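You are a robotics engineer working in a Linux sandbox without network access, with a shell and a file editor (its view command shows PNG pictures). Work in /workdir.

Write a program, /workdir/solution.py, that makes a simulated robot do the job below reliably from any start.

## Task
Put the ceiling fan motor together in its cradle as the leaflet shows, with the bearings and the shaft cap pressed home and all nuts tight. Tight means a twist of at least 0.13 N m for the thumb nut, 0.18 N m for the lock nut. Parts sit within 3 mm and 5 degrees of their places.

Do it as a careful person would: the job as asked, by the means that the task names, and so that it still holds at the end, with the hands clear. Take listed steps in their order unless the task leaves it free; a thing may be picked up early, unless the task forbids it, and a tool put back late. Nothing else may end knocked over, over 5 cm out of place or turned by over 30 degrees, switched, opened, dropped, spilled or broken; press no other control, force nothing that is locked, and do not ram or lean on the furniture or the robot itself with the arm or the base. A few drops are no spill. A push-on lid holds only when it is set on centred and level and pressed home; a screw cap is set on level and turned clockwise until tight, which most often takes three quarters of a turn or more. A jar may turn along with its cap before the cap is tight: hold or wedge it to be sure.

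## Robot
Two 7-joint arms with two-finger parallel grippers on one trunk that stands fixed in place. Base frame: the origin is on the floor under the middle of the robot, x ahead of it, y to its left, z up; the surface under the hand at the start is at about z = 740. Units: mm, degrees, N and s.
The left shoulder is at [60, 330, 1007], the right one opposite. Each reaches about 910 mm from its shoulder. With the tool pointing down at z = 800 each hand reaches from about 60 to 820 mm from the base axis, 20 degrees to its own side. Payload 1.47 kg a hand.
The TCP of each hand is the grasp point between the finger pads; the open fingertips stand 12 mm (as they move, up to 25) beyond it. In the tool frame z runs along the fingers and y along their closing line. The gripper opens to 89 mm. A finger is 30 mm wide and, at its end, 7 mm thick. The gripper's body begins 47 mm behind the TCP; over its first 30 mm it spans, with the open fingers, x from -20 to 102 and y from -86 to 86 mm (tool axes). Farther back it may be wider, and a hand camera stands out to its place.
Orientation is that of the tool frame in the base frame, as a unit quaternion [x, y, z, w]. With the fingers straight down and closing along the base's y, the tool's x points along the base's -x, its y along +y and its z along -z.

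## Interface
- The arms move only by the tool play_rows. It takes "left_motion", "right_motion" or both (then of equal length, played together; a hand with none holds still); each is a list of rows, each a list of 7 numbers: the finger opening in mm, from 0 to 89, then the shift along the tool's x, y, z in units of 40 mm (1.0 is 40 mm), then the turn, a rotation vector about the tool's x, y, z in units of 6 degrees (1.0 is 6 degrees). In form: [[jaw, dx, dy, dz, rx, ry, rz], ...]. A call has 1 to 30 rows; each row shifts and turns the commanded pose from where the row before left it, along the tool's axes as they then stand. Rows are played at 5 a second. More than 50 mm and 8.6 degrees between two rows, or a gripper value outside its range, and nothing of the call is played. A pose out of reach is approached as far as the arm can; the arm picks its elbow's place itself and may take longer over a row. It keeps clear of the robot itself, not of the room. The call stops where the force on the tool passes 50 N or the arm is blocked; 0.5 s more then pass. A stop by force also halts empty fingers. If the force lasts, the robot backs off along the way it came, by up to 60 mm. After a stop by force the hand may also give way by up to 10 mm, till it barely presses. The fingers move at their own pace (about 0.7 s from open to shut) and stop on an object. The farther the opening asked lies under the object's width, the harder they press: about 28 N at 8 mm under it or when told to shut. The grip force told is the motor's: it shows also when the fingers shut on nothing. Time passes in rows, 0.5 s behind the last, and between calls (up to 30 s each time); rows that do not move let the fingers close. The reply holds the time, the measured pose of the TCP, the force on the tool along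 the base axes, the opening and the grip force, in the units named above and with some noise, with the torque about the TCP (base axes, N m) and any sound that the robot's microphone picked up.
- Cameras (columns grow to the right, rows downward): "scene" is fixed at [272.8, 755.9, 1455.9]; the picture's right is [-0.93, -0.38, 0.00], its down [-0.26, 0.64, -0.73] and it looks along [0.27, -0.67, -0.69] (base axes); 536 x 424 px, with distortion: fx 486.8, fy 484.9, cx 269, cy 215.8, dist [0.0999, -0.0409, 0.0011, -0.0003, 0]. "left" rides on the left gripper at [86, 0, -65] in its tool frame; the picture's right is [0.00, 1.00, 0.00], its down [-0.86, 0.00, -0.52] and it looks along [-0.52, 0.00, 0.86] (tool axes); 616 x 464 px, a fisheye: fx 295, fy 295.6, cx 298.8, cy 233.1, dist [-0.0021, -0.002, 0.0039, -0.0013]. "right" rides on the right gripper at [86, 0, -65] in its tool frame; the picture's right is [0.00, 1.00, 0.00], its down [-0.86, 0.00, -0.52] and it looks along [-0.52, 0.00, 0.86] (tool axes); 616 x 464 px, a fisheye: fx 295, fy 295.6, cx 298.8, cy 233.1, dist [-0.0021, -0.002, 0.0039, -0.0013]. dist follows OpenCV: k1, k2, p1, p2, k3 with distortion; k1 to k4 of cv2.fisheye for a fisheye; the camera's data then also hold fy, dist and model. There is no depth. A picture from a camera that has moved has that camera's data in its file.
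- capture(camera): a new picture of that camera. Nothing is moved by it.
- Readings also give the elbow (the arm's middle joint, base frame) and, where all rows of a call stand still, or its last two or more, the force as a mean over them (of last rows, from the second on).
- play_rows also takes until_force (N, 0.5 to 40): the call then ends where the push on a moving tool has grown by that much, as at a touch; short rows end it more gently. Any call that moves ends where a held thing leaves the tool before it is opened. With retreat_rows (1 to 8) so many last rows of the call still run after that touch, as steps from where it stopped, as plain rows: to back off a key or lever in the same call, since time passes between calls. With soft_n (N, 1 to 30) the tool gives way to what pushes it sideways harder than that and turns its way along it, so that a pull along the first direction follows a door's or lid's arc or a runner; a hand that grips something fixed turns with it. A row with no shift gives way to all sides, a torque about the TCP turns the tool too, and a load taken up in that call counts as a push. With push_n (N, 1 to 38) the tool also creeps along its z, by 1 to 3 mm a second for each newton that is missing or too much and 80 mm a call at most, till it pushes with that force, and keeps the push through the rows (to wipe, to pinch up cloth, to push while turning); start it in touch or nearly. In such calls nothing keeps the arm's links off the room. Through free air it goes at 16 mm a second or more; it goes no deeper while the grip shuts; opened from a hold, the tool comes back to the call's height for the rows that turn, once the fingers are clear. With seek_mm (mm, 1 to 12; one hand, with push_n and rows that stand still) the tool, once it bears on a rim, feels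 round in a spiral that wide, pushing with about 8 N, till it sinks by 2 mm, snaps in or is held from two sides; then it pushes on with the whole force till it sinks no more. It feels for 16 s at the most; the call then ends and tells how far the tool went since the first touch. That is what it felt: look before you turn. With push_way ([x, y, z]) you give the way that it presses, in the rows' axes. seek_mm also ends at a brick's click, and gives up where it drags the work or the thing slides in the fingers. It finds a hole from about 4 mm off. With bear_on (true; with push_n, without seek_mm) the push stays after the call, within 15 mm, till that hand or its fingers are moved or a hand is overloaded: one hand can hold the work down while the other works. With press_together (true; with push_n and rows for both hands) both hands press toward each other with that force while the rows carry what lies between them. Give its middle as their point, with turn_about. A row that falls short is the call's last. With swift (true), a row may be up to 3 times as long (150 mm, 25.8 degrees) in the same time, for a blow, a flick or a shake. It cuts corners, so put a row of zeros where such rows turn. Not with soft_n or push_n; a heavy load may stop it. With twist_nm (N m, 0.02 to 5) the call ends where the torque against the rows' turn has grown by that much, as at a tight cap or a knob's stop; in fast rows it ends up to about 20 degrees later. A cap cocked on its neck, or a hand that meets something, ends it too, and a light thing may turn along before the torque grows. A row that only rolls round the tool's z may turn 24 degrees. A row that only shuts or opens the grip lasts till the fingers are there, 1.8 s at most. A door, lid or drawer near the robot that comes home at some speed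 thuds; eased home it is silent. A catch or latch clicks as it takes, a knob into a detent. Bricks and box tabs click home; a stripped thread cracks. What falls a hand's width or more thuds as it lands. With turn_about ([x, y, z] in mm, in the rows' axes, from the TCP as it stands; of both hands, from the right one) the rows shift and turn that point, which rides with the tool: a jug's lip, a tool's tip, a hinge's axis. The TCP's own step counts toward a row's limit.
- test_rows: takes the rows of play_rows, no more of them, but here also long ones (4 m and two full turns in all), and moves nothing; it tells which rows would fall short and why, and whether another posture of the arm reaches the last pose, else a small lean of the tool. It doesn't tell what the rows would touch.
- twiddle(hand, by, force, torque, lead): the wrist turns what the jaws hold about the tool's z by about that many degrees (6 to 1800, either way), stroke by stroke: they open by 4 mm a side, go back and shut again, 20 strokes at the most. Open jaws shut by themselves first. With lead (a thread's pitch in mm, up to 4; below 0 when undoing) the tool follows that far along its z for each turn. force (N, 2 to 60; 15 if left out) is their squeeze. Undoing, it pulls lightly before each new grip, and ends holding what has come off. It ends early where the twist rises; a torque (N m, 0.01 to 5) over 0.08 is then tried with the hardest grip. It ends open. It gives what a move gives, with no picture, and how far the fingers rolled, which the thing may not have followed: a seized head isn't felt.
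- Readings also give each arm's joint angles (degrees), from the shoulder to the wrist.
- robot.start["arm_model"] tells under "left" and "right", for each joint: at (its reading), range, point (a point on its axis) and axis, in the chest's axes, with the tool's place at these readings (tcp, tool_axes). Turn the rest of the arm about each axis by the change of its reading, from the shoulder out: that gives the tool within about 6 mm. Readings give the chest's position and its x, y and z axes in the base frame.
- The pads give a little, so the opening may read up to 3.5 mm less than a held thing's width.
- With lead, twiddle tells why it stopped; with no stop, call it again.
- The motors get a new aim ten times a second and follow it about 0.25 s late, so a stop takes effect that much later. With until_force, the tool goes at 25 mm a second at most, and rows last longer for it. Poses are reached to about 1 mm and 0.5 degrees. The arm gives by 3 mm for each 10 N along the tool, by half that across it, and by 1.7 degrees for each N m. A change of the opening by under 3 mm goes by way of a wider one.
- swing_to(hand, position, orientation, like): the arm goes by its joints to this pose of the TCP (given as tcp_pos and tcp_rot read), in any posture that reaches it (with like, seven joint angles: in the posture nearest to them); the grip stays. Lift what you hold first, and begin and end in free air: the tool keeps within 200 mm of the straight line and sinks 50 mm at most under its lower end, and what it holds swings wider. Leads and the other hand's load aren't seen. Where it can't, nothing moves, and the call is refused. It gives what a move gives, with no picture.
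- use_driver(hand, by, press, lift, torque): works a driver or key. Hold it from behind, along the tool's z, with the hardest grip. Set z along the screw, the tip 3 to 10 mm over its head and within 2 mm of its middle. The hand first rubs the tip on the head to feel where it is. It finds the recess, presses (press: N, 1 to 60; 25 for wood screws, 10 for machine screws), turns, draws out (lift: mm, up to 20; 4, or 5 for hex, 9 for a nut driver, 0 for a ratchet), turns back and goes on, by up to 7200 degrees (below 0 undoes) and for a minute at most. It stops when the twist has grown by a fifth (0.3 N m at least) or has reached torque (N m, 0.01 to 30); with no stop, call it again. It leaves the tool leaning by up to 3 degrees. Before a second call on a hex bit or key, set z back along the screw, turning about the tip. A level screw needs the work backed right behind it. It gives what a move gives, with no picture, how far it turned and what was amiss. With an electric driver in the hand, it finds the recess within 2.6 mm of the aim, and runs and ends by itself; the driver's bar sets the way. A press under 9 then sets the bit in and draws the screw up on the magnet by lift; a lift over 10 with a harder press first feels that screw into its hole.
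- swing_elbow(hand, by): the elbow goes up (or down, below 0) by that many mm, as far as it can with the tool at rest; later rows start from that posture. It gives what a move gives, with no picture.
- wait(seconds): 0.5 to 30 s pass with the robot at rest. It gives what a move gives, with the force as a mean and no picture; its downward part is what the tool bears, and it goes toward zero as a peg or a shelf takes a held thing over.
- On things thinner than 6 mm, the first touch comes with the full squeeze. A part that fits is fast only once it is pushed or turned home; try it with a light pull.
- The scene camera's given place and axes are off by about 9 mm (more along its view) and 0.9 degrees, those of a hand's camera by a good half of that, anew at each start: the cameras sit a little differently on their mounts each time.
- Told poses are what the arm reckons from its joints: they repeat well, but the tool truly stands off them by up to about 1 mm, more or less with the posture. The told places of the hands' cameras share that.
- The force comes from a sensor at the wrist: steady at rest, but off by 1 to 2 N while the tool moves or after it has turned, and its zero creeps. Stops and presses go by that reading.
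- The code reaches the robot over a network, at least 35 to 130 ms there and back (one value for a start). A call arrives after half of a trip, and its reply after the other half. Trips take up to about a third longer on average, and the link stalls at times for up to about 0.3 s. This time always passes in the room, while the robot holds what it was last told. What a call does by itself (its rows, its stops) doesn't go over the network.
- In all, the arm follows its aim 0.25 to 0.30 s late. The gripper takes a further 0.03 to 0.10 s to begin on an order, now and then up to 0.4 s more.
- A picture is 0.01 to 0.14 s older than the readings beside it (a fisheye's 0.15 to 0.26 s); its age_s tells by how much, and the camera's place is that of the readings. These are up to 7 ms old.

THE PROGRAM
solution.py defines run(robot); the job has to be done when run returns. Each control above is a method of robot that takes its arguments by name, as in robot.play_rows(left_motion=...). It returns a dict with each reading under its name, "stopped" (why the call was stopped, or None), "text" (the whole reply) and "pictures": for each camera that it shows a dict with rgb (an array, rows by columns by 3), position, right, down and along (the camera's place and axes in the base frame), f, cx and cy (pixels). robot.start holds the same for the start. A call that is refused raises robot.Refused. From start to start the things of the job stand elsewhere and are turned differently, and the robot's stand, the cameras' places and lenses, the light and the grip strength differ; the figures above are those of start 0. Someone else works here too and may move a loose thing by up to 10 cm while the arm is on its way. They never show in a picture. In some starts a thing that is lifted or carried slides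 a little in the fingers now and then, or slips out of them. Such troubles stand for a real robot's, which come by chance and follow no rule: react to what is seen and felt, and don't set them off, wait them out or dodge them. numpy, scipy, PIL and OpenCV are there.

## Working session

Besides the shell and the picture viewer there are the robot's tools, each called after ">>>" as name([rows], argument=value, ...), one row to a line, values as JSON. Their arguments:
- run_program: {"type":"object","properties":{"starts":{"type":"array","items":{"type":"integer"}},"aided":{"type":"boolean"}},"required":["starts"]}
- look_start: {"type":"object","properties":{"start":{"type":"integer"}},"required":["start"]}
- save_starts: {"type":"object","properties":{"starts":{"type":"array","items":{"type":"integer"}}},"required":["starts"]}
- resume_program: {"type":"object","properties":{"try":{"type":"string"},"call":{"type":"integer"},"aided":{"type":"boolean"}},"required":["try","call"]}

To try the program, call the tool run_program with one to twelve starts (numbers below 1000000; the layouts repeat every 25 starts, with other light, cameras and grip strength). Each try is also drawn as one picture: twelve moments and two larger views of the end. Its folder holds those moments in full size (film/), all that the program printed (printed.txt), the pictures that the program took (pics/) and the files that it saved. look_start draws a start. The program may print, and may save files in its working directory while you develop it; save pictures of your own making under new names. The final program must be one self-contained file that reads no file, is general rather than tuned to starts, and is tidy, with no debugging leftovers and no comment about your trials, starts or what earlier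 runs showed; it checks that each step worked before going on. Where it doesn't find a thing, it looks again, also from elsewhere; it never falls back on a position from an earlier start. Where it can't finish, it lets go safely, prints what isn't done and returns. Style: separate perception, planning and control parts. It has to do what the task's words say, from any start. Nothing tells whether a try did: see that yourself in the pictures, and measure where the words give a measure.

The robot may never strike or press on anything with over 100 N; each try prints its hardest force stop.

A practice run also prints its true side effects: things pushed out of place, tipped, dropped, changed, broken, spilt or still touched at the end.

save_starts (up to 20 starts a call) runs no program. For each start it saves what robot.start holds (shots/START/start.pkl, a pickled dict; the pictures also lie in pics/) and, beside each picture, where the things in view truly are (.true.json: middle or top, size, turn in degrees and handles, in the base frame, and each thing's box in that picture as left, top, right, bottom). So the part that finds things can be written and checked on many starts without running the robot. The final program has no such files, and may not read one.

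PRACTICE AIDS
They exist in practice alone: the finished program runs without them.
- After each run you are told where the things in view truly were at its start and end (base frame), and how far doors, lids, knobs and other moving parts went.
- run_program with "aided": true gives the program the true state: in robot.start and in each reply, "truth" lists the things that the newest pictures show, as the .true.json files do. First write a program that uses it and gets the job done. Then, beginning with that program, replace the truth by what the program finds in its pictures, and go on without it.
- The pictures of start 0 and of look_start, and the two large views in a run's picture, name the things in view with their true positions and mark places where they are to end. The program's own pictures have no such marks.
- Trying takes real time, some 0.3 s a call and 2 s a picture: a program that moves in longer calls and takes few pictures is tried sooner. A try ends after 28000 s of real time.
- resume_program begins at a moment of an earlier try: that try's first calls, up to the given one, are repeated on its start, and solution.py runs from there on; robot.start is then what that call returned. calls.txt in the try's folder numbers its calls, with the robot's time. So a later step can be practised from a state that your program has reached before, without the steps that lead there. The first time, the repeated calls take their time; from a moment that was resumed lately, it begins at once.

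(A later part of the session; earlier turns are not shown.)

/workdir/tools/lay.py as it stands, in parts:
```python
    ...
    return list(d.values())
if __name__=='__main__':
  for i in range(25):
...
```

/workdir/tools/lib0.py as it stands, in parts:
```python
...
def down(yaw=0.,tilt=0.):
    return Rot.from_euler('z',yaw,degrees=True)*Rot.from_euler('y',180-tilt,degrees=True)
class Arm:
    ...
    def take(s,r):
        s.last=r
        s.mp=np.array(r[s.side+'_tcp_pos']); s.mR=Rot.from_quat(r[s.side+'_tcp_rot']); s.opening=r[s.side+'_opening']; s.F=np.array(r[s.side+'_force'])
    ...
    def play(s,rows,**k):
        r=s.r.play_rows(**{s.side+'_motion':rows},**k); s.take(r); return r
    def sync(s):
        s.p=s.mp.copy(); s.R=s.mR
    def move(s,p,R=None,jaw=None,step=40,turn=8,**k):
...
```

>>> run_program(starts=[6], aided=true)

```text
start 6: the program ran to its end; ended at 24 s after 28 calls; force stops 0; side effects: none; picture: runs/003_start6/film.png
truly, at the start (base frame, mm): rotor ring middle [818.0, 399.0, 748.0], turned 102.0 degrees; wound fan stator middle [654.0, 336.0, 815.0], turned -176.0 degrees; top cover middle [468.0, 271.0, 760.0], turned 36.0 degrees; capacitor carrier middle [570.0, -85.0, 748.0], turned -87.0 degrees; round capacitor middle [372.0, -97.0, 762.0], turned 178.0 degrees; terminal block middle [713.0, 27.0, 752.0], turned 55.0 degrees; canopy middle [611.0, -236.0, 774.0], turned -94.0 degrees; thumb nut middle [489.0, -270.0, 752.0], turned -129.0 degrees; thumb nut middle [712.0, -331.0, 752.0], turned -23.0 degrees; thumb nut middle [305.0, -195.0, 752.0], turned -131.0 degrees; red bearing middle [472.0, 134.0, 745.0], turned 86.0 degrees; blue bearing middle [461.0, 61.0, 745.0], turned 36.0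 degrees; lock nut middle [408.0, -144.0, 747.0], turned -176.0 degrees; shaft cap middle [404.0, 15.0, 747.0], turned -178.0 degrees; black knob nut middle [502.0, -520.0, 858.0], turned -90.0 degrees; scrap tray middle [667.0, -415.0, 755.0], turned -90.0 degrees
truly, at the end (base frame, mm): rotor ring middle [818.0, 399.0, 748.0], turned 102.0 degrees; wound fan stator middle [654.0, 336.0, 815.0], turned -176.0 degrees; top cover middle [468.0, 271.0, 760.0], turned 36.0 degrees; capacitor carrier middle [570.0, -85.0, 748.0], turned -87.0 degrees; round capacitor middle [372.0, -97.0, 762.0], turned 178.0 degrees; terminal block middle [713.0, 27.0, 752.0], turned 55.0 degrees; canopy middle [611.0, -236.0, 774.0], turned -94.0 degrees; thumb nut middle [489.0, -270.0, 752.0], turned -129.0 degrees; thumb nut middle [712.0, -331.0, 752.0], turned -23.0 degrees; thumb nut middle [305.0, -195.0, 752.0], turned -131.0 degrees; red bearing middle [472.0, 134.0, 745.0], turned 86.0 degrees; blue bearing middle [461.0, 61.0, 745.0], turned 36.0 degrees; lock nut middle [408.0, -144.0, 747.0], turned -176.0 degrees; shaft cap middle [404.0, 15.0, 747.0], turned -178.0 degrees; bottom cover middle [591.0, 70.0, 771.0], turned -90.0 degrees; leaflet middle [888.0, 85.0, 873.0], turned -91.0 degrees

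time: 1.5
left_tcp_pos: [426.8, 178.8, 1024.6]
left_tcp_rot: [0.001, 1.0, 0.0, 0.0]
left_force: [0.2, 0.2, -0.3]
left_moment: [-0.03, 0.03, 0.01]
left_opening: 88.7
left_finger_force: 0.0
left_joint angles: [39.1, -16.3, -14.7, 123.6, -4.3, 72.3, -153.9]
left_elbow: [42.0, 360.9, 1302.0]
right_tcp_pos: [450.4, -300.6, 1050.5]
right_tcp_rot: [0.001, 1.0, 0.001, 0.003]
right_force: [0.0, -0.1, 0.2]
right_moment: [0.0, 0.04, 0.0]
right_opening: 88.7
right_finger_force: 0.0
right_joint angles: [-96.8, 42.7, 123.2, 118.6, -34.7, 88.2, -144.1]
right_elbow: [82.9, -511.0, 1241.9]
right joints allow a turn about the tool's z of: [350.0, -60.0]
chest position: [-0.1, -0.0, 1007.0]
chest axes: [[1.0, -0.0001, 0.0], [0.0001, 1.0, 0.0], [0.0, 0.0, 1.0]]
dict_keys([]) dict_keys(['stopped', 'text', 'time', 'left_tcp_pos', 'left_tcp_rot', 'left_force', 'left_moment', 'left_opening', 'left_finger_force', 'left_joint angles', 'left_elbow', 'right_tcp_pos', 'right_tcp_rot', 'right_force', 'right_moment', 'right_opening', 'right_finger_force', 'right_joint angles', 'right_elbow', "right joints allow a turn about the tool's z of", 'chest position', 'chest axes', 'truth', 'pictures'])
left to [ 650   80 1000] err [-0.2  0.3  0.7] rot [0.2 0.3 0.2] F [0.5 0.2 0.2] open 88.7 
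left to [ 810  200 1010] err [-0.5 -0.2  0.1] rot [0.2 0.1 0.2] F [ 0.4 -0.2 -0.1] open 88.7 
left to [ 810  120 1010] err [-0.1  0.6  0.9] rot [0.3 0.1 0.3] F [-0.1 -0.2  0.1] open 88.7 
left to [ 810   40 1010] err [1.  1.  0.8] rot [0.1 0.1 0.1] F [ 0.1 -0.2  0.1] open 88.7 
left to [ 810  -40 1010] err [-1.1 31.2  1.5] rot [ 0.  -0.2  0.3] F [0.1 0.2 0.3] open 88.7 
left to [785 -40 930] err [-0.1 31.8 -0.6] rot [ 0.  -0.2  0.3] F [ 0.3  0.2 -0.1] open 88.7 
left to [785  40 930] err [-1.  30.5 -0.1] rot [-0.1 -0.2 -0. ] F [-0.3 -0.4 -0.2] open 88.7 
left to [785 120 930] err [-1.  31.2 -0.5] rot [-0.1 -0.2  0.1] F [ 0.2 -0.3 -0.1] open 88.7 
left to [785 200 930] err [-0.3 32.7 -0.8] rot [ 0.  -0.1  0.3] F [ 0.3  0.5 -0.3] open 88.7 
left to [755 200 860] err [-1.  31.2 -0.6] rot [-0.  -0.3  0.1] F [ 0.2 -0.2 -0.3] open 88.7 
left to [755 120 860] err [-0.3 31.8  0.4] rot [-0.1 -0.1  0.2] F [ 0.1 -0.1 -0.2] open 88.7 
left to [755  40 860] err [-0.7 30.8  0.3] rot [-0.1 -0.1  0.2] F [ 0.1 -0.1 -0.3] open 88.7 
left to [755 -40 860] err [-0.5 31.2  0.4] rot [-0.1 -0.1  0.2] F [ 0.3  0.2 -0.2] open 88.7 
taken
left to [700   0 950] err [-0.4 31.3  0.8] rot [ 0.  -0.2  0.3] F [ 0.   0.1 -0.1] open 88.7
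```

```bash
cd /workdir; ls runs/003_start6 runs/003_start6/pics; cat runs/003_start6/calls.txt | head -30; head -c 1500 runs/003_start6/printed.txt
python3 - <<'E'
import cv2,numpy as np,glob
fs=sorted(glob.glob('/workdir/runs/003_start6/pics/*left.png'))
print(fs)
ims=[cv2.imread(f)[::-1,::-1] for f in fs[-12:]]
cv2.imwrite('/workdir/view/a.png',np.vstack([np.hstack(ims[r*3:r*3+3]) for r in range(3)]))
E
```

```text
runs/003_start6:
calls.txt
film
film.png
pics
printed.txt
solution.py

runs/003_start6/pics:
000_left.json
000_left.png
000_right.json
000_right.png
000_scene.json
000_scene.png
003_left.json
003_left.png
006_left.json
006_left.png
008_left.json
008_left.png
010_left.json
010_left.png
012_left.json
012_left.png
015_left.json
015_left.png
017_left.json
017_left.png
019_left.json
019_left.png
021_left.json
021_left.png
024_left.json
024_left.png
026_left.json
026_left.png
028_left.json
028_left.png
030_left.json
030_left.png
1 1.5 s play_rows
2 3.5 s play_rows
3 3.7 s capture
4 6.3 s play_rows
5 6.5 s capture
6 7.5 s play_rows
7 7.7 s capture
8 9.5 s play_rows
9 9.7 s capture
10 11.0 s play_rows
11 11.1 s capture
12 12.6 s play_rows
13 12.7 s capture
14 13.8 s play_rows
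15 14.0 s capture
16 15.0 s play_rows
17 15.2 s capture
18 16.4 s play_rows
19 16.5 s capture
20 17.8 s play_rows
21 17.9 s capture
22 19.8 s play_rows
23 19.9 s capture
24 21.1 s play_rows
25 21.2 s capture
26 22.5 s play_rows
27 22.6 s capture
28 24.0 s play_rows
dict_keys(['stopped', 'text', 'time', 'left_tcp_pos', 'left_tcp_rot', 'left_force', 'left_moment', 'left_opening', 'left_finger_force', 'left_joint angles', 'left_elbow', 'right_tcp_pos', 'right_tcp_rot', 'right_force', 'right_moment', 'right_opening', 'right_finger_force', 'right_joint angles', 'right_elbow', 'chest position', 'chest axes', 'truth', 'pictures', 'arm_model'])
[{'name': 'rotor ring', 'centre': [818.0, 399.0, 748.0], 'size': [120.0, 120.0, 16.0], 'yaw': 102.0, 'tilt': 0, 'foot_top_z': [740.0, 756.0]}, {'name': 'wound fan stator', 'centre': [654.0, 336.0, 815.0], 'size': [92.0, 92.0, 150.0], 'yaw': -176.0, 'tilt': 0, 'foot_top_z': [740.0, 890.0]}, {'name': 'top cover', 'centre': [468.0, 271.0, 760.0], 'size': [146.0, 148.0, 40.0], 'yaw': 36.0, 'tilt': 0, 'foot_top_z': [740.0, 780.0]}, {'name': 'capacitor carrier', 'centre': [570.0, -85.0, 748.0], 'size': [104.0, 104.0, 16.0], 'yaw': -87.0, 'tilt': 0, 'foot_top_z': [740.0, 756.0]}, {'name': 'round capacitor', 'centre': [372.0, -97.0, 762.0], 'size': [27.0, 27.0, 45.0], 'yaw': 178.0, 'tilt': 0, 'foot_top_z': [740.0, 785.0]}, {'name': 'terminal block', 'centre': [713.0, 27.0, 752.0], 'size': [16.0, 30.0, 24.0], 'yaw': 55.0, 'tilt': 0, 'foot_top_z': [740.0, 764.0]}, {'name': 'canopy', 'centre': [611.0, -236.0, 774.0], 'size': [103.0, 101.0, 69.0], 'yaw': -94.0, 'tilt': 0, 'foot_top_z': [740.0, 809.0]}, {'name': 'thumb nut', 'centre': [489.0, -270.0, 752.0], 'size': [20.0, 19.0, 25.0], 'yaw': -129.0, 'tilt': 0, 'foot['/workdir/runs/003_start6/pics/000_left.png',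 '/workdir/runs/003_start6/pics/003_left.png', '/workdir/runs/003_start6/pics/006_left.png', '/workdir/runs/003_start6/pics/008_left.png', '/workdir/runs/003_start6/pics/010_left.png', '/workdir/runs/003_start6/pics/012_left.png', '/workdir/runs/003_start6/pics/015_left.png', '/workdir/runs/003_start6/pics/017_left.png', '/workdir/runs/003_start6/pics/019_left.png', '/workdir/runs/003_start6/pics/021_left.png', '/workdir/runs/003_start6/pics/024_left.png', '/workdir/runs/003_start6/pics/026_left.png', '/workdir/runs/003_start6/pics/028_left.png', '/workdir/runs/003_start6/pics/030_left.png']
```

View /workdir/view/a.png

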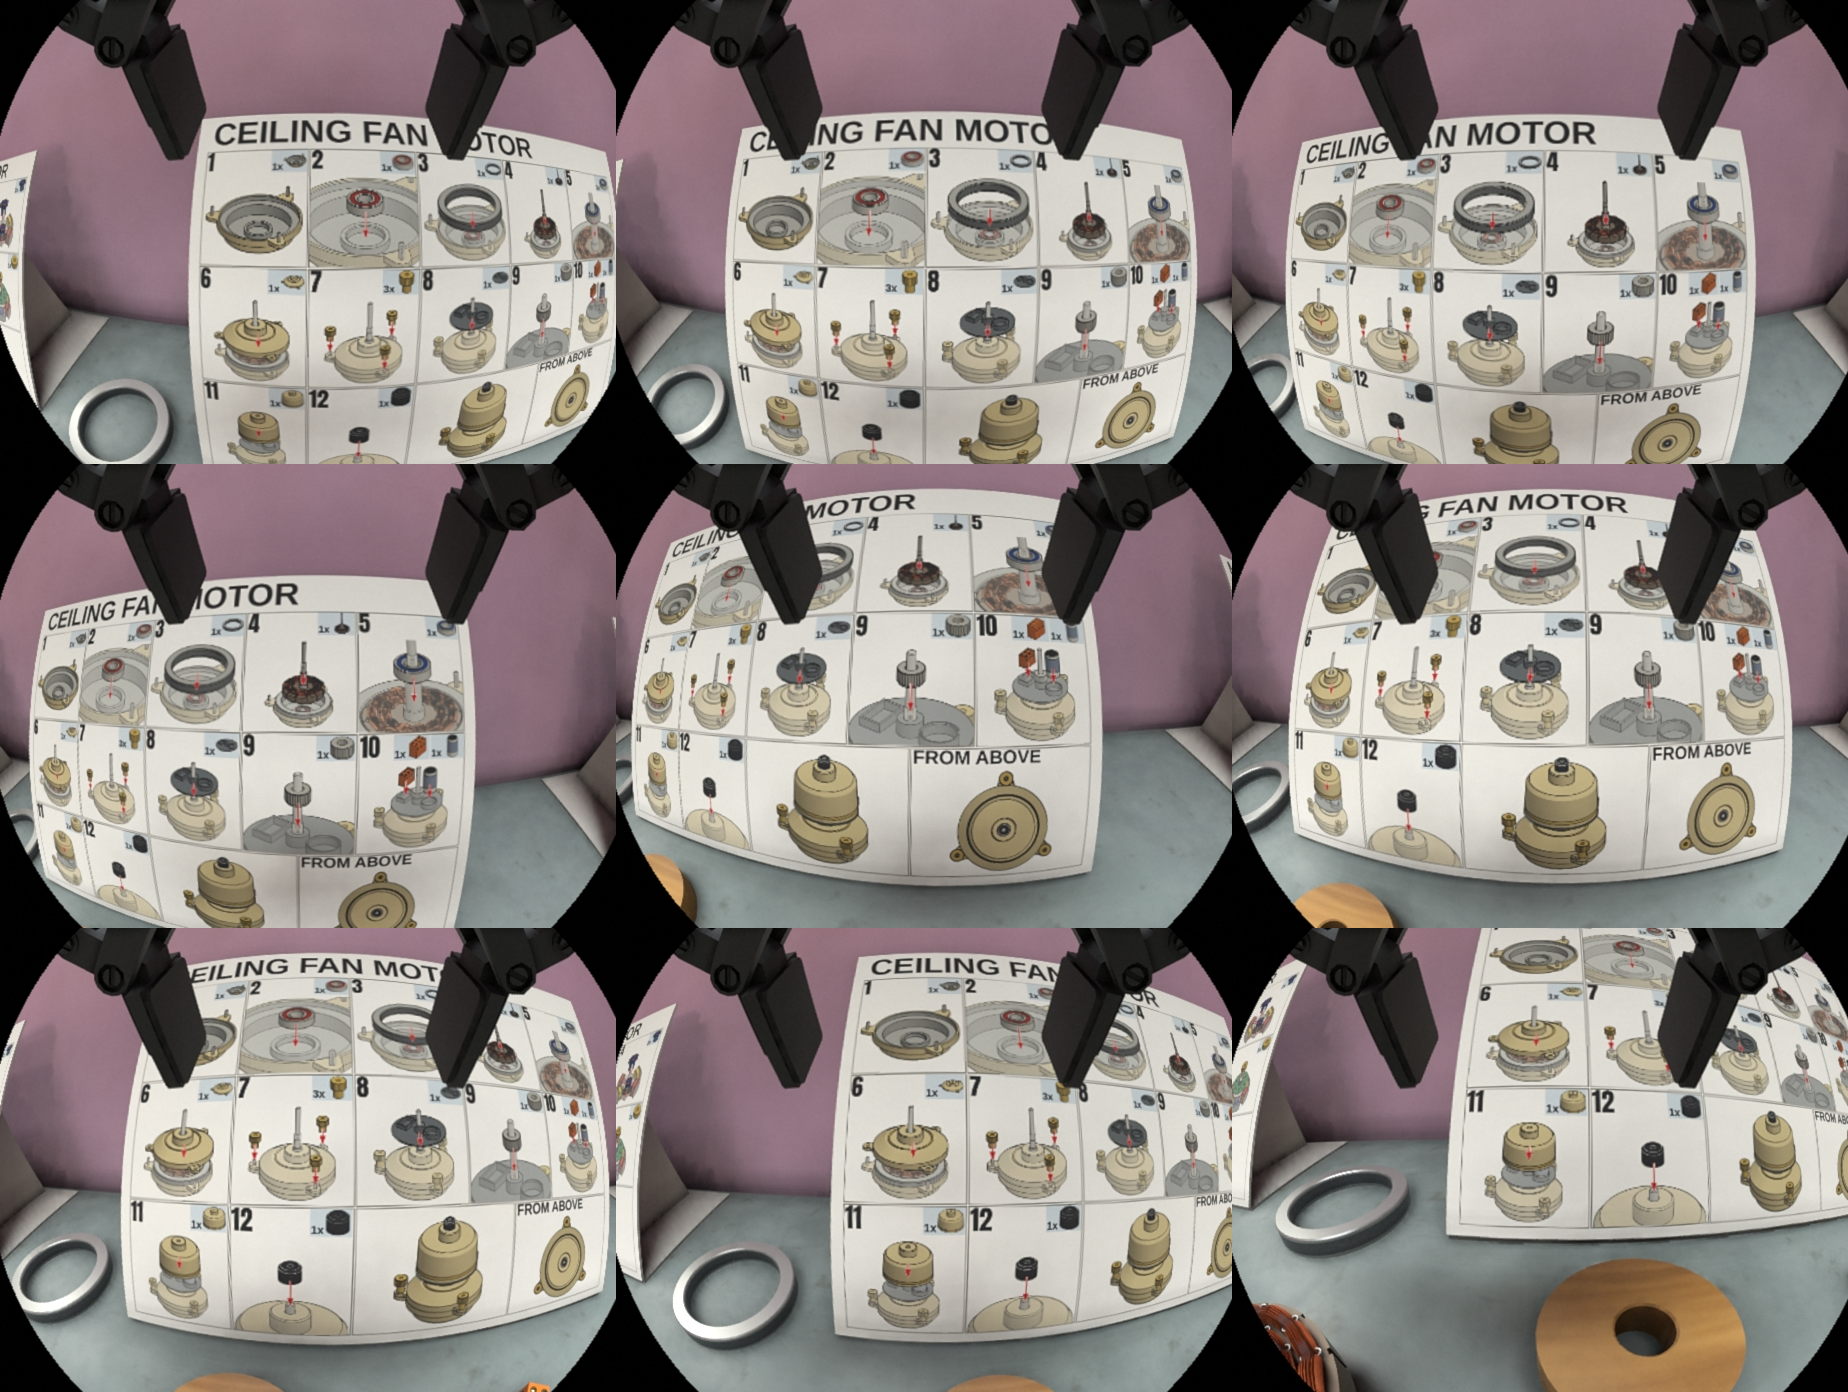

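```bash
cd /workdir; python3 - <<'E'
import cv2,numpy as np,glob
P='/workdir/runs/003_start6/pics/%03d_left.png'
def cr(n,x,y,w=130,h=130):
    im=cv2.imread(P%n)[::-1,::-1]
    return cv2.resize(im[y:y+h,x:x+w],(480,480),interpolation=cv2.INTER_CUBIC)
t=[cr(6,195,145),cr(6,300,145),cr(8,305,145),cr(10,300,145),cr(12,350,145),cr(21,220,150),cr(19,228,150),cr(17,230,150),cr(15,230,150),cr(15,350,145),cr(15,160,280),cr(15,325,280)]
cv2.imwrite('/workdir/view/a.png',np.vstack([np.hstack(t[r*4:r*4+4]) for r in range(3)]))
E
```

```text
(no output)
```

View /workdir/view/a.png

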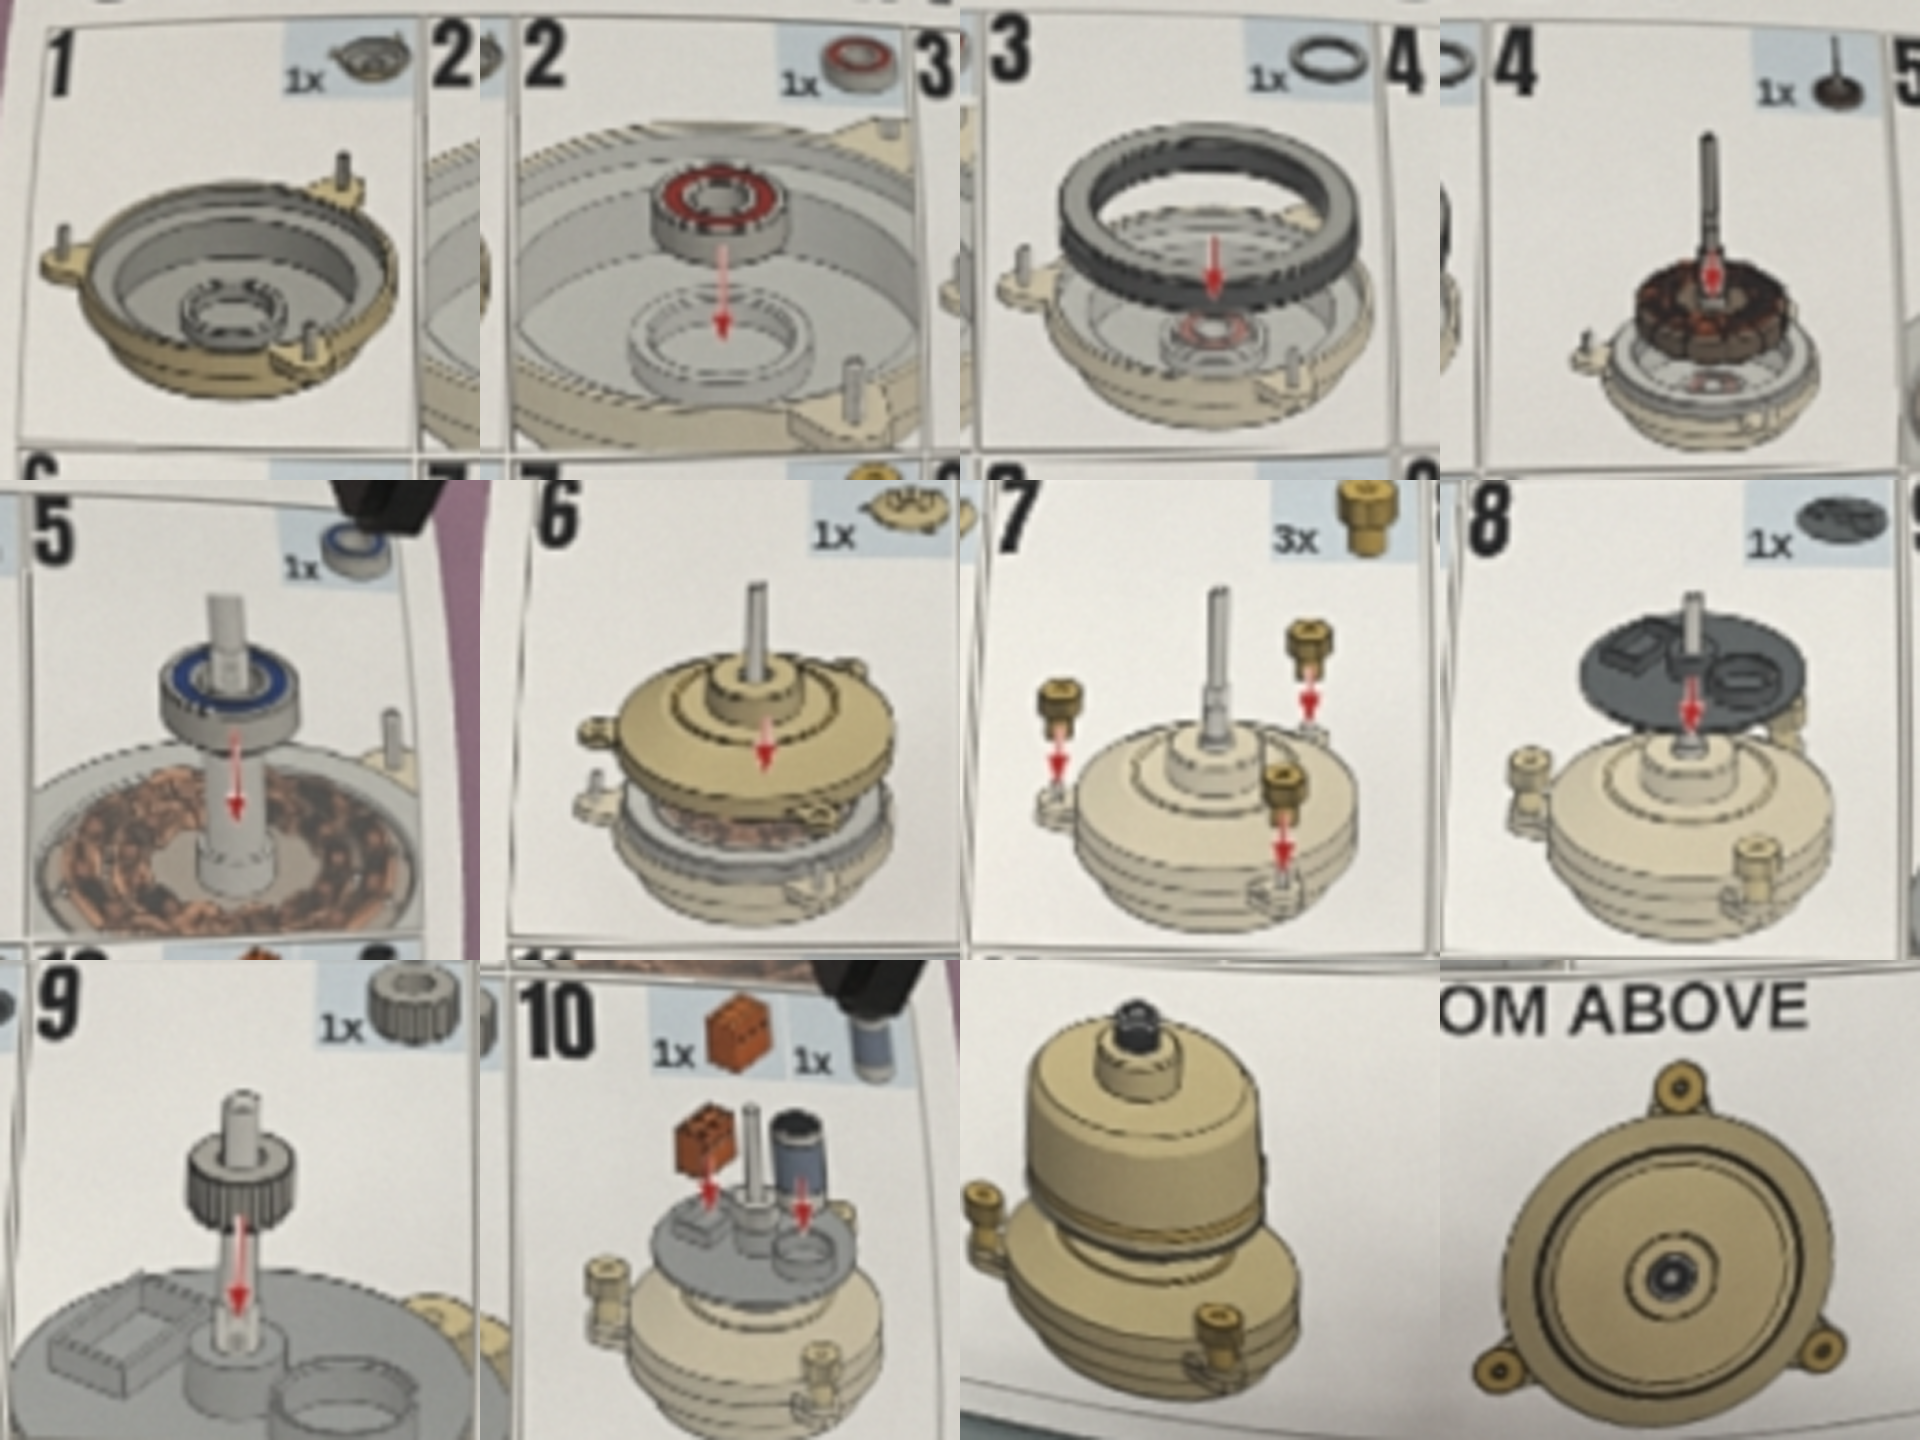

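```bash
cd /workdir; cat tools/lib0.py > solution.py; cat >> solution.py <<'E'
def fine(A,p,R,n=3):
    for i in range(n):
        e=np.array(p)-A.mp; eR=R*A.mR.inv()
        A.move(A.p+e,eR*A.R)
        print('    resid',np.round(A.mp-p,2),np.round(np.degrees((A.mR*R.inv()).as_rotvec()),2))
def run(robot):
    L=Arm(robot,'left'); Rr=Arm(robot,'right')
    T={}
    for t in robot.start['truth']: T.setdefault(t['name'],t)
    Rr.move([400,-400,1050],down())
    L.move([340,170,850],down())
    fine(L,[340,170,850],down())
    for jaw in (89,70,50,35,20,10,0):
        L.move([340,170,775],down(),jaw)
        L.play([[jaw,0,0,0,0,0,0]]*3)
        r=L.play([[jaw,0,0,1.0/40,0,0,0]]*30,until_force=3); L.sync()
        r2=robot.wait(seconds=0.5); L.take(r2)
        print('jaw',jaw,L.opening,r['stopped'],r['left_tcp_pos'],r['left_force'],L.mp,L.F)
        if jaw==89: print(r['text'])
        L.move([340,170,790],down())
    L.move([340,170,900],down(),89)
    def look(c,yaw,tilt,d,name):
        R=down(yaw,tilt); ax=R.apply([-0.52,0,0.86]); ax2=R.apply([-0.25,0,0.968])
        cam=np.array(c)-ax2*d
        L.move(cam-R.apply([86,0,-65]),R)
        r=robot.capture(camera='left'); print('PIC',name,yaw,tilt,d)
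    for yaw in (0,-60,-120,60,0):
        look([591,70,775],yaw,0,170,'cover')
    look([591,70,775],0,-14,130,'cover')
    L.move([500,150,950],down())
    look([420,312,765],0,0,170,'top')
    look([420,312,765],0,35,170,'top')
    L.move([600,350,950],down())
    look([711,403,748],0,0,150,'ring')
    L.move([550,200,980],down())
    look([725,140,830],0,25,230,'stator')
    L.move([550,200,980],down())
    look([416,85,745],0,0,130,'red')
    look([477,139,752],0,0,130,'nut')
    look([477,139,752],-45,35,130,'nut')
    L.move([400,300,1000],down())
    L,Lold=Rr,L
    def look(c,yaw,tilt,d,name):
        R=down(yaw,tilt); ax2=R.apply([-0.25,0,0.968])
        cam=np.array(c)-ax2*d
        L.move(cam-R.apply([86,0,-65]),R)
        r=robot.capture(camera='right'); print('PIC',name,yaw,tilt,d)
    look([548,-84,748],0,0,150,'carrier')
    look([548,-84,748],0,-14,120,'carrier')
    look([548,-84,748],0,30,150,'carrier')
    L.move([550,-150,900],down())
    look([589,-246,790],0,0,170,'canopy')
    look([589,-246,790],0,30,170,'canopy')
    L.move([550,-150,900],down())
    look([432,-272,747],0,0,120,'lock')
    L.move([550,-100,900],down())
    look([718,-49,747],0,0,130,'cap')
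    look([703,-126,745],0,0,130,'blue')
    L.move([680,-150,900],down())
    look([735,-220,760],0,0,160,'term')
    L.move([550,-150,900],down())
E
```

```text
(no output)
```

>>> run_program(starts=[0], aided=true)

```text
start 0: the program ran to its end; ended at 129 s after 95 calls; force stops 0; side effects: none; picture: runs/004_start0/film.png
truly, at the start (base frame, mm): rotor ring middle [711.0, 403.0, 748.0], turned -102.0 degrees; wound fan stator middle [725.0, 140.0, 825.0], turned -90.0 degrees; top cover middle [420.0, 312.0, 760.0], turned 12.0 degrees; capacitor carrier middle [548.0, -84.0, 748.0], turned -87.0 degrees; round capacitor middle [763.0, -196.0, 762.0], turned -70.0 degrees; terminal block middle [709.0, -244.0, 752.0], turned 94.0 degrees; canopy middle [589.0, -246.0, 774.0], turned -95.0 degrees; thumb nut middle [462.0, 43.0, 752.0], turned 96.0 degrees; thumb nut middle [477.0, 139.0, 752.0], turned 152.0 degrees; thumb nut middle [463.0, -92.0, 752.0], turned 140.0 degrees; red bearing middle [416.0, 85.0, 745.0], turned -180.0 degrees; blue bearing middle [703.0, -126.0, 745.0], turned 5.0 degrees; lock nut middle [432.0, -272.0, 747.0], turned -127.0 degrees; shaft cap middle [718.0, -49.0, 747.0], turned -34.0 degrees; bottom cover middle [591.0, 70.0, 771.0], turned -90.0 degrees; black knob nut middle [502.0, -520.0, 858.0], turned -90.0 degrees
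truly, at the end (base frame, mm): rotor ring middle [711.0, 403.0, 748.0], turned -102.0 degrees; wound fan stator middle [725.0, 140.0, 825.0], turned -90.0 degrees; top cover middle [420.0, 312.0, 760.0], turned 12.0 degrees; capacitor carrier middle [548.0, -84.0, 748.0], turned -87.0 degrees; round capacitor middle [763.0, -196.0, 762.0], turned -70.0 degrees; terminal block middle [709.0, -244.0, 752.0], turned 94.0 degrees; canopy middle [589.0, -246.0, 774.0], turned -95.0 degrees; thumb nut middle [462.0, 43.0, 752.0], turned 96.0 degrees; thumb nut middle [477.0, 139.0, 752.0], turned 152.0 degrees; thumb nut middle [463.0, -92.0, 752.0], turned 140.0 degrees; red bearing middle [416.0, 85.0, 745.0], turned -180.0 degrees; blue bearing middle [703.0, -126.0, 745.0], turned 5.0 degrees; lock nut middle [432.0, -272.0, 747.0], turned -127.0 degrees; shaft cap middle [718.0, -49.0, 747.0], turned -34.0 degrees; bottom cover middle [591.0, 70.0, 771.0], turned -90.0 degrees; scrap tray middle [667.0, -415.0, 755.0], turned -90.0 degrees
28.2] err [-387.7  -31.5   -1.1] rot [-0.1  0.4 62.7] F [-0.5 -0.4  0. ] open 88.8 
PIC ring 0 0 150
left to [550 200 980] err [-9.300e+01 -1.065e+02  1.000e-01] rot [-0.   0.1 62.7] F [-0.7 -0.3 -0.1] open 88.8 
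left to [684.2 140.  984.9] err [-113.2   44.2   -0.7] rot [-0.   0.1 62.5] F [-0.4 -0.2 -0.1] open 88.8 
PIC stator 0 25 230
left to [550 200 980] err [-9.400e+01 -1.078e+02  1.000e-01] rot [-0.1  0.4 62.7] F [-0.3  0.1  0.2] open 88.8 
left to [469.5  85.  805.8] err [ 5.180e+01 -1.168e+02 -1.000e-01] rot [ 0.1  0.4 62.7] F [-0.5 -0.3  0.1] open 88.8 
PIC red 0 0 130
left to [530.5 139.  812.8] err [-29.5 -91.6   0.1] rot [-0.1  0.4 62.6] F [-0.6 -0.2 -0.1] open 88.8 
PIC nut 0 0 130
left to [483.3 132.7 832.5] err [   1.9 -130.8    0.2] rot [ 0.   0.3 62.8] F [-0.1  0.   0. ] open 88.8 
PIC nut -45 35 130
left to [ 400  300 1000] err [-1.014e+02 -2.945e+02 -2.000e-01] rot [-0.   0.  62.9] F [-0.3 -0.3  0.3] open 88.8 
right to [596.5 -84.  828.2] err [-0.6 -1.   0. ] rot [0. 0. 0.] F [0.2 0.4 0. ] open 88.8 
PIC carrier 0 0 150
right to [614.7 -84.  784.1] err [ 0.3 -1.2 -0.3] rot [0.  0.1 0.1] F [ 0.   0.6 -0.1] open 88.8 
PIC carrier 0 -14 120
right to [549.9 -84.  841.7] err [ 0.8 -0.2 -1.2] rot [ 0.  -0.3 -0.1] F [0.  0.3 0.2] open 88.8 
PIC carrier 0 30 150
right to [ 550 -150  900] err [ 0.5  0.  -0.5] rot [0.1 0.1 0. ] F [ 0.8  0.4 -0.5] open 88.8 
right to [ 632.5 -246.   889.6] err [ 0.6  0.  -1.1] rot [0.1 0.3 0. ] F [ 0.4  0.7 -0.1] open 88.8 
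PIC canopy 0 0 170
right to [ 576.9 -246.   898. ] err [-0.3 -0.7 -0.9] rot [ 0.1 -0.3 -0.2] F [-0.1  0.   0.4] open 88.8 
PIC canopy 0 30 170
right to [ 550 -150  900] err [-0.3 -0.2 -0.9] rot [0.1 0.1 0.1] F [-0.1  0.5  0.6] open 88.8 
right to [ 488.  -272.   798.2] err [-0.6 -0.6 -1. ] rot [ 0.2 -0.1  0.1] F [-0.2  0.6  0.4] open 88.8 
PIC lock 0 0 120
right to [ 550 -100  900] err [ 0.1 -0.4 -1.1] rot [0.1 0.1 0. ] F [0.4 0.6 0.5] open 88.8 
right to [771.5 -49.  807.8] err [-66.7 -16.5  26.9] rot [0. 0. 0.] F [ 0.7 -0.1  0.6] open 88.8 
PIC cap 0 0 130
right to [ 756.5 -126.   805.8] err [-67.7 -15.8  27.3] rot [-0.1  0.  -0.1] F [ 0.2  0.2 -0.1] open 88.8 
PIC blue 0 0 130
right to [ 680 -150  900] err [-67.7 -16.2  26.9] rot [-0.1 -0.1 -0. ] F [0.  0.2 0.2] open 88.8 
right to [ 781.  -220.   849.9] err [-67.7 -14.7  26.6] rot [-0.   0.3  0.1] F [-0.1  1.   0.2] open 88.8 
PIC term 0 0 160
right to [ 550 -150  900] err [-67.7 -16.6  27.4] rot [-0.1 -0.1 -0.1] F [0.  0.5 0.4] open 88.8
```

```bash
cd /workdir; cut -c1-260 runs/004_start0/printed.txt | head -90
```

```text
right to [ 400 -400 1050] err [ 0.7  0.4 -0.5] rot [0. 0. 0.] F [-0.1  0.   0. ] open 88.8 
left to [340 170 850] err [-0.4  0.6  0.3] rot [0.1 0.1 0. ] F [ 0.5  0.1 -0.1] open 88.8 
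left to [340.4 169.4 849.7] err [ 0.2 -0.3  0.1] rot [0.1 0.2 0.1] F [ 0.3  0.4 -0.5] open 88.8 
    resid [ 0.6 -0.9 -0.2] [-0.    0.11  0.11]
left to [339.8 170.3 849.9] err [ 0.   0.  -0.1] rot [0.1 0.3 0.2] F [ 0.3  0.2 -0.1] open 88.8 
    resid [-0.2  0.3 -0.2] [-0.    0.11  0.11]
left to [340.  170.  850.1] err [ 0.1  0.1 -0.2] rot [0.  0.1 0. ] F [ 0.3  0.6 -0.4] open 88.8 
    resid [ 0.1  0.1 -0.1] [-0.11 -0.23 -0.23]
left to [340 170 775] err [-0.2  0.5  0.6] rot [ 0.1  0.2 -0.1] F [ 0.2  0.  -0.4] open 88.8 
jaw 89 88.8 stopped in row 24 (left hand): the force on the tool changed by as much as was asked; the commanded pose now lies on the row's line, as far along as the tool got [340.1, 170.2, 752.0] [0.2, 0.2, 0.2] [340.1 170.2 752.1] [0.2 0.2 0.1]
time: 14.7
left_tcp_pos: [340.1, 170.2, 752.0]
left_tcp_rot: [0.001, 1.0, 0.001, -0.001]
left_force: [0.2, 0.2, 0.2]
left_moment: [-0.03, 0.01, 0.0]
left_opening: 88.8
left_finger_force: 0.0
left_joint angles: [42.2, 2.1, -12.1, 159.1, 1.3, 19.0, -151.2]
left_elbow: [113.0, 297.1, 1298.0]
right_tcp_pos: [400.4, -399.4, 1049.6]
right_tcp_rot: [0.0, 1.0, 0.0, 0.0]
right_force: [-0.1, 0.2, 0.0]
right_moment: [-0.03, 0.0, -0.01]
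right_opening: 88.8
right_finger_force: 0.1
right_joint angles: [61.3, -48.9, -49.2, 125.4, -34.8, 91.3, -156.9]
right_elbow: [0.1, -523.0, 1225.0]
left joints allow a turn about the tool's z of: [20.0, -330.0]
chest position: [0.0, -0.0, 1006.9]
chest axes: [[1.0, 0.0, 0.0], [0.0, 1.0, 0.0], [0.0, 0.0, 1.0]]
stopped in row 24 (left hand): the force on the tool changed by as much as was asked; the commanded pose now lies on the row's line, as far along as the tool got
left to [340 170 790] err [-0.4  0.5 -0.1] rot [ 0.   0.  -0.1] F [0.  0.3 0.2] open 88.8 
left to [340 170 775] err [-0.2  0.4 -0.3] rot [ 0.   0.  -0.1] F [-0.2  0.3 -0.3] open 70.1 
jaw 70 70.1 stopped in row 19 (left hand): the force on the tool changed by as much as was asked; the commanded pose now lies on the row's line, as far along as the tool got [340.7, 169.8, 758.5] [0.4, -0.2, 0.3] [340.7 169.8 758.5] [ 0.2 -0.1  0.4]
left to [340 170 790] err [-0.7  0.8 -0.1] rot [ 0.  -0.1 -0.1] F [0.1 0.3 0.3] open 70.1 
left to [340 170 775] err [-0.7  0.2 -0.4] rot [-0.   0.   0.3] F [ 0.  -0.4  0.5] open 49.9 
jaw 50 49.9 stopped in row 14 (left hand): the force on the tool changed by as much as was asked; the commanded pose now lies on the row's line, as far along as the tool got [339.7, 169.8, 762.4] [-0.1, 0.2, 0.4] [339.6 169.9 762.5] [-0.3  0.4  0.3]
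left to [340 170 790] err [-0.4  0.7  0. ] rot [ 0.  -0.1 -0.1] F [0.  0.8 0. ] open 49.9 
left to [340 170 775] err [-0.4  0.5  0.1] rot [ 0.  -0.1 -0.1] F [-0.1 -0.1 -0.2] open 34.8 
jaw 35 34.8 stopped in row 13 (left hand): the force on the tool changed by as much as was asked; the commanded pose now lies on the row's line, as far along as the tool got [340.0, 170.1, 764.3] [-0.3, 0.0, 1.5] [340.  170.2 764.3] [0.1 0.  1.6]
left to [340 170 790] err [-0.2  0.6 -0.4] rot [ 0.  -0.1 -0.1] F [ 0.  -0.1  0.1] open 34.8 
left to [340 170 775] err [-0.7  0.6  0. ] rot [ 0.   0.  -0.1] F [ 0.2 -0.1  0. ] open 19.9 
jaw 20 19.9 stopped in row 12 (left hand): the force on the tool changed by as much as was asked; the commanded pose now lies on the row's line, as far along as the tool got [340.2, 170.3, 765.1] [-0.5, 0.1, 1.0] [340.  170.4 765.1] [-0.4  0.   0.8]
left to [340 170 790] err [-0.9  0.4  0.2] rot [ 0.  -0.1 -0.1] F [ 0.  -0.4  0. ] open 19.9 
left to [340 170 775] err [ 0.  -0.1 -0.1] rot [ 0.  -0.1 -0.1] F [-0.5  0.3  0.5] open 10.1 
jaw 10 10.1 stopped in row 12 (left hand): the force on the tool changed by as much as was asked; the commanded pose now lies on the row's line, as far along as the tool got [339.3, 169.7, 765.0] [0.3, -0.7, 0.3] [339.3 169.7 765. ] [ 0.3 -0.8  0.2]
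left to [340 170 790] err [-0.1  0.4 -0.5] rot [-0.1 -0.2 -0.1] F [ 0.1  0.2 -0.2] open 10.1 
left to [340 170 775] err [-0.1  0.3 -0.7] rot [-0.  -0.1  0.5] F [ 0.   0.1 -0.1] open 0.0 
jaw 0 0.0 stopped in row 13 (left hand): the force on the tool changed by as much as was asked; the commanded pose now lies on the row's line, as far along as the tool got [340.5, 170.4, 764.1] [0.3, -0.1, 0.3] [340.4 170.5 764.1] [ 0.2 -0.1  0.3]
left to [340 170 790] err [-0.8  0.  -0.1] rot [-0.2  0.3 -0.1] F [-0.1  0.3 -0.3] open 0.0 
left to [340 170 900] err [ 0.2  0.2 -0.2] rot [-0.3  0.2 -0.1] F [ 0.  -0.1 -0.8] open 88.8 
left to [634.5  70.  874.6] err [-0.7 -1.3 -1.3] rot [-0.1  0.5 -0.1] F [ 0.   0.1 -0.2] open 88.8 
PIC cover 0 0 170
left to [612.8  32.3 874.6] err [ 1.5  2.1 -0.3] rot [-0.3  0.   2.9] F [ 0.3 -0.1 -0.6] open 88.8 
PIC cover -60 0 170
left to [569.2  32.3 874.6] err [44.1  1.  -1.1] rot [ 0.3  0.  62.8] F [0.8 0.  0.1] open 88.8 
PIC cover -120 0 170
left to [612.8 107.7 874.6] err [-47.   -1.7  -1.4] rot [-0.1  0.2 62.9] F [-0.2 -0.5 -0.1] open 88.8 
PIC cover 60 0 170
left to [634.5  70.  874.6] err [-24.8  38.5  -1. ] rot [ 0.2  0.4 62.7] F [-0.4  0.3  0. ] open 88.8 
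PIC cover 0 0 170
left to [657.6  70.  821.1] err [-37.8  58.3  -0.5] rot [-0.2  0.1 62.4] F [-0.3  0.   0.2] open 88.8 
PIC cover 0 -14 130
left to [500 150 950] err [-2.260e+01 -1.243e+02  1.000e-01] rot [-0.1  0.2 62.9] F [-0.4  0.1 -0.1] open 88.8 
left to [463.5 312.  864.6] err [-147.5 -244.7    0. ] rot [-0.2  0.2 62.8] F [-0.4 -0.1 -0.2] open 88.8 
PIC top 0 0 170
left to [398.5 312.  871.5] err [-1.114e+02 -3.015e+02  3.000e-01] rot [-0.  -0.1 63. ] F [-0.2 -0.7 -0.3] open 88.8 
PIC top 0 35 170
left to [600 350 950] err [-2.545e+02 -1.448e+02 -2.000e-01] rot [-0.   0.1 62.7] F [-0.5 -0.3  0.1] open 88.8 
left to [759.5 403.  828.2] err [-387.7  -31.5   -1.1] rot [-0.1  0.4 62.7] F [-0.5 -0.4  0. ] open 88.8 
PIC ring 0 0 150
left to [550 200 980] err [-9.300e+01 -1.065e+02  1.000e-01] rot [-0.   0.1 62.7] F [-0.7 -0.3 -0.1] open 88.8 
left to [684.2 140.  984.9] err [-113.2   44.2   -0.7] rot [-0.   0.1 62.5] F [-0.4 -0.2 -0.1] open 88.8 
PIC stator 0 25 230
left to [550 200 980] err [-9.400e+01 -1.078e+02  1.000e-01] rot [-0.1  0.4 62.7] F [-0.3  0.1  0.2] open 88.8 
left to [469.5  85.  805.8] err [ 5.180e+01 -1.168e+02 -1.000e-01] rot [ 0.1  0.4 62.7] F [-0.5 -0.3  0.1] open 88.8 
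PIC red 0 0 130
left to [530.5 139.  812.8] err [-29.5 -91.6   0.1] rot [-0.1  0.4 62.6] F [-0.6 -0.2 -0.1] open 88.8 
PIC nut 0 0 130
left to [483.3 132.7 832.5] err [   1.9 -130.8    0.2] rot [ 0.   0.3 62.8] F [-0.1  0.   0. ] open 88.8 
PIC nut -45 35 130
left to [ 400  300 1000] err [-1.014e+02 -2.945e+02 -2.000e-01] rot [-0.   0.  62.9] F [-0.3 -0.3  0.3] open 88.8 
right to [596.5 -84.  828.2] err [-0.6 -1.   0. ] rot [0. 0. 0.] F [0.2 0.4 0. ] open 88.8 
PIC carrier 0 0 150
right to [614.7 -84.  784.1] err [ 0.3 -1.2 -0.3] rot [0.  0.1 0.1] F [ 0.   0.6 -0.1] open 88.8 
PIC carrier 0 -14 120
right to [549.9 -84.  841.7] err [ 0.8 -0.2 -1.2] rot [ 0.  -0.3 -0.1] F [0.  0.3 0.2] open 88.8 
PIC carrier 0 30 150
right to [ 550 -150  900] err [ 0.5  0.  -0.5] rot [0.1 0.1 0. ] F [ 0.8  0.4 -0.5] open 88.8 
right to [ 632.5 -246.   889.6] err [ 0.6  0.  -1.1] rot [0.1 0.3 0. ] F [ 0.4  0.7 -0.1] open 88.8 
```

```bash
cd /workdir; ls runs/004_start0/pics/*.png | xargs -n1 basename | tr '\n' ' '; cat > tools/mont.py <<'E'
import cv2,numpy as np,sys
def mont(ims,cols,out='/workdir/view/a.png',size=None):
    if size: ims=[cv2.resize(i,size,interpolation=cv2.INTER_CUBIC) for i in ims]
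    h=max(i.shape[0] for i in ims); w=max(i.shape[1] for i in ims)
    ims=[cv2.copyMakeBorder(i,0,h-i.shape[0],0,w-i.shape[1],cv2.BORDER_CONSTANT) for i in ims]
    while len(ims)%cols: ims.append(np.zeros_like(ims[0]))
    cv2.imwrite(out,np.vstack([np.hstack(ims[r:r+cols]) for r in range(0,len(ims),cols)]))
def lab(im,t):
    im=np.ascontiguousarray(im); cv2.putText(im,str(t),(4,16),0,0.55,(0,255,255),1); return im
if __name__=='__main__':
    import glob
    fs=sorted(glob.glob(sys.argv[1]))
    if len(sys.argv)>3: fs=eval('fs['+sys.argv[3]+']')
    mont([lab(cv2.imread(f),f.split('/')[-1]) for f in fs],int(sys.argv[2]))
E
python3 - <<'E'
import sys,glob; sys.path.insert(0,'/workdir/tools')
from mont import *
l=sorted(glob.glob('/workdir/runs/004_start0/pics/*left.png')); r=sorted(glob.glob('/workdir/runs/004_start0/pics/*right.png'))
mont([lab(cv2.imread(f),f.split('/')[-1]) for f in l[1:3]+r[1:8]],3)
E
```

```text
000_left.png 000_right.png 000_scene.png 052_left.png 054_left.png 056_left.png 059_left.png 061_left.png 063_left.png 067_left.png 069_left.png 073_left.png 077_left.png 081_left.png 083_left.png 085_left.png 089_right.png 091_right.png 094_right.png 097_right.png 099_right.png 103_right.png 106_right.png 109_right.png 112_right.png 
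```

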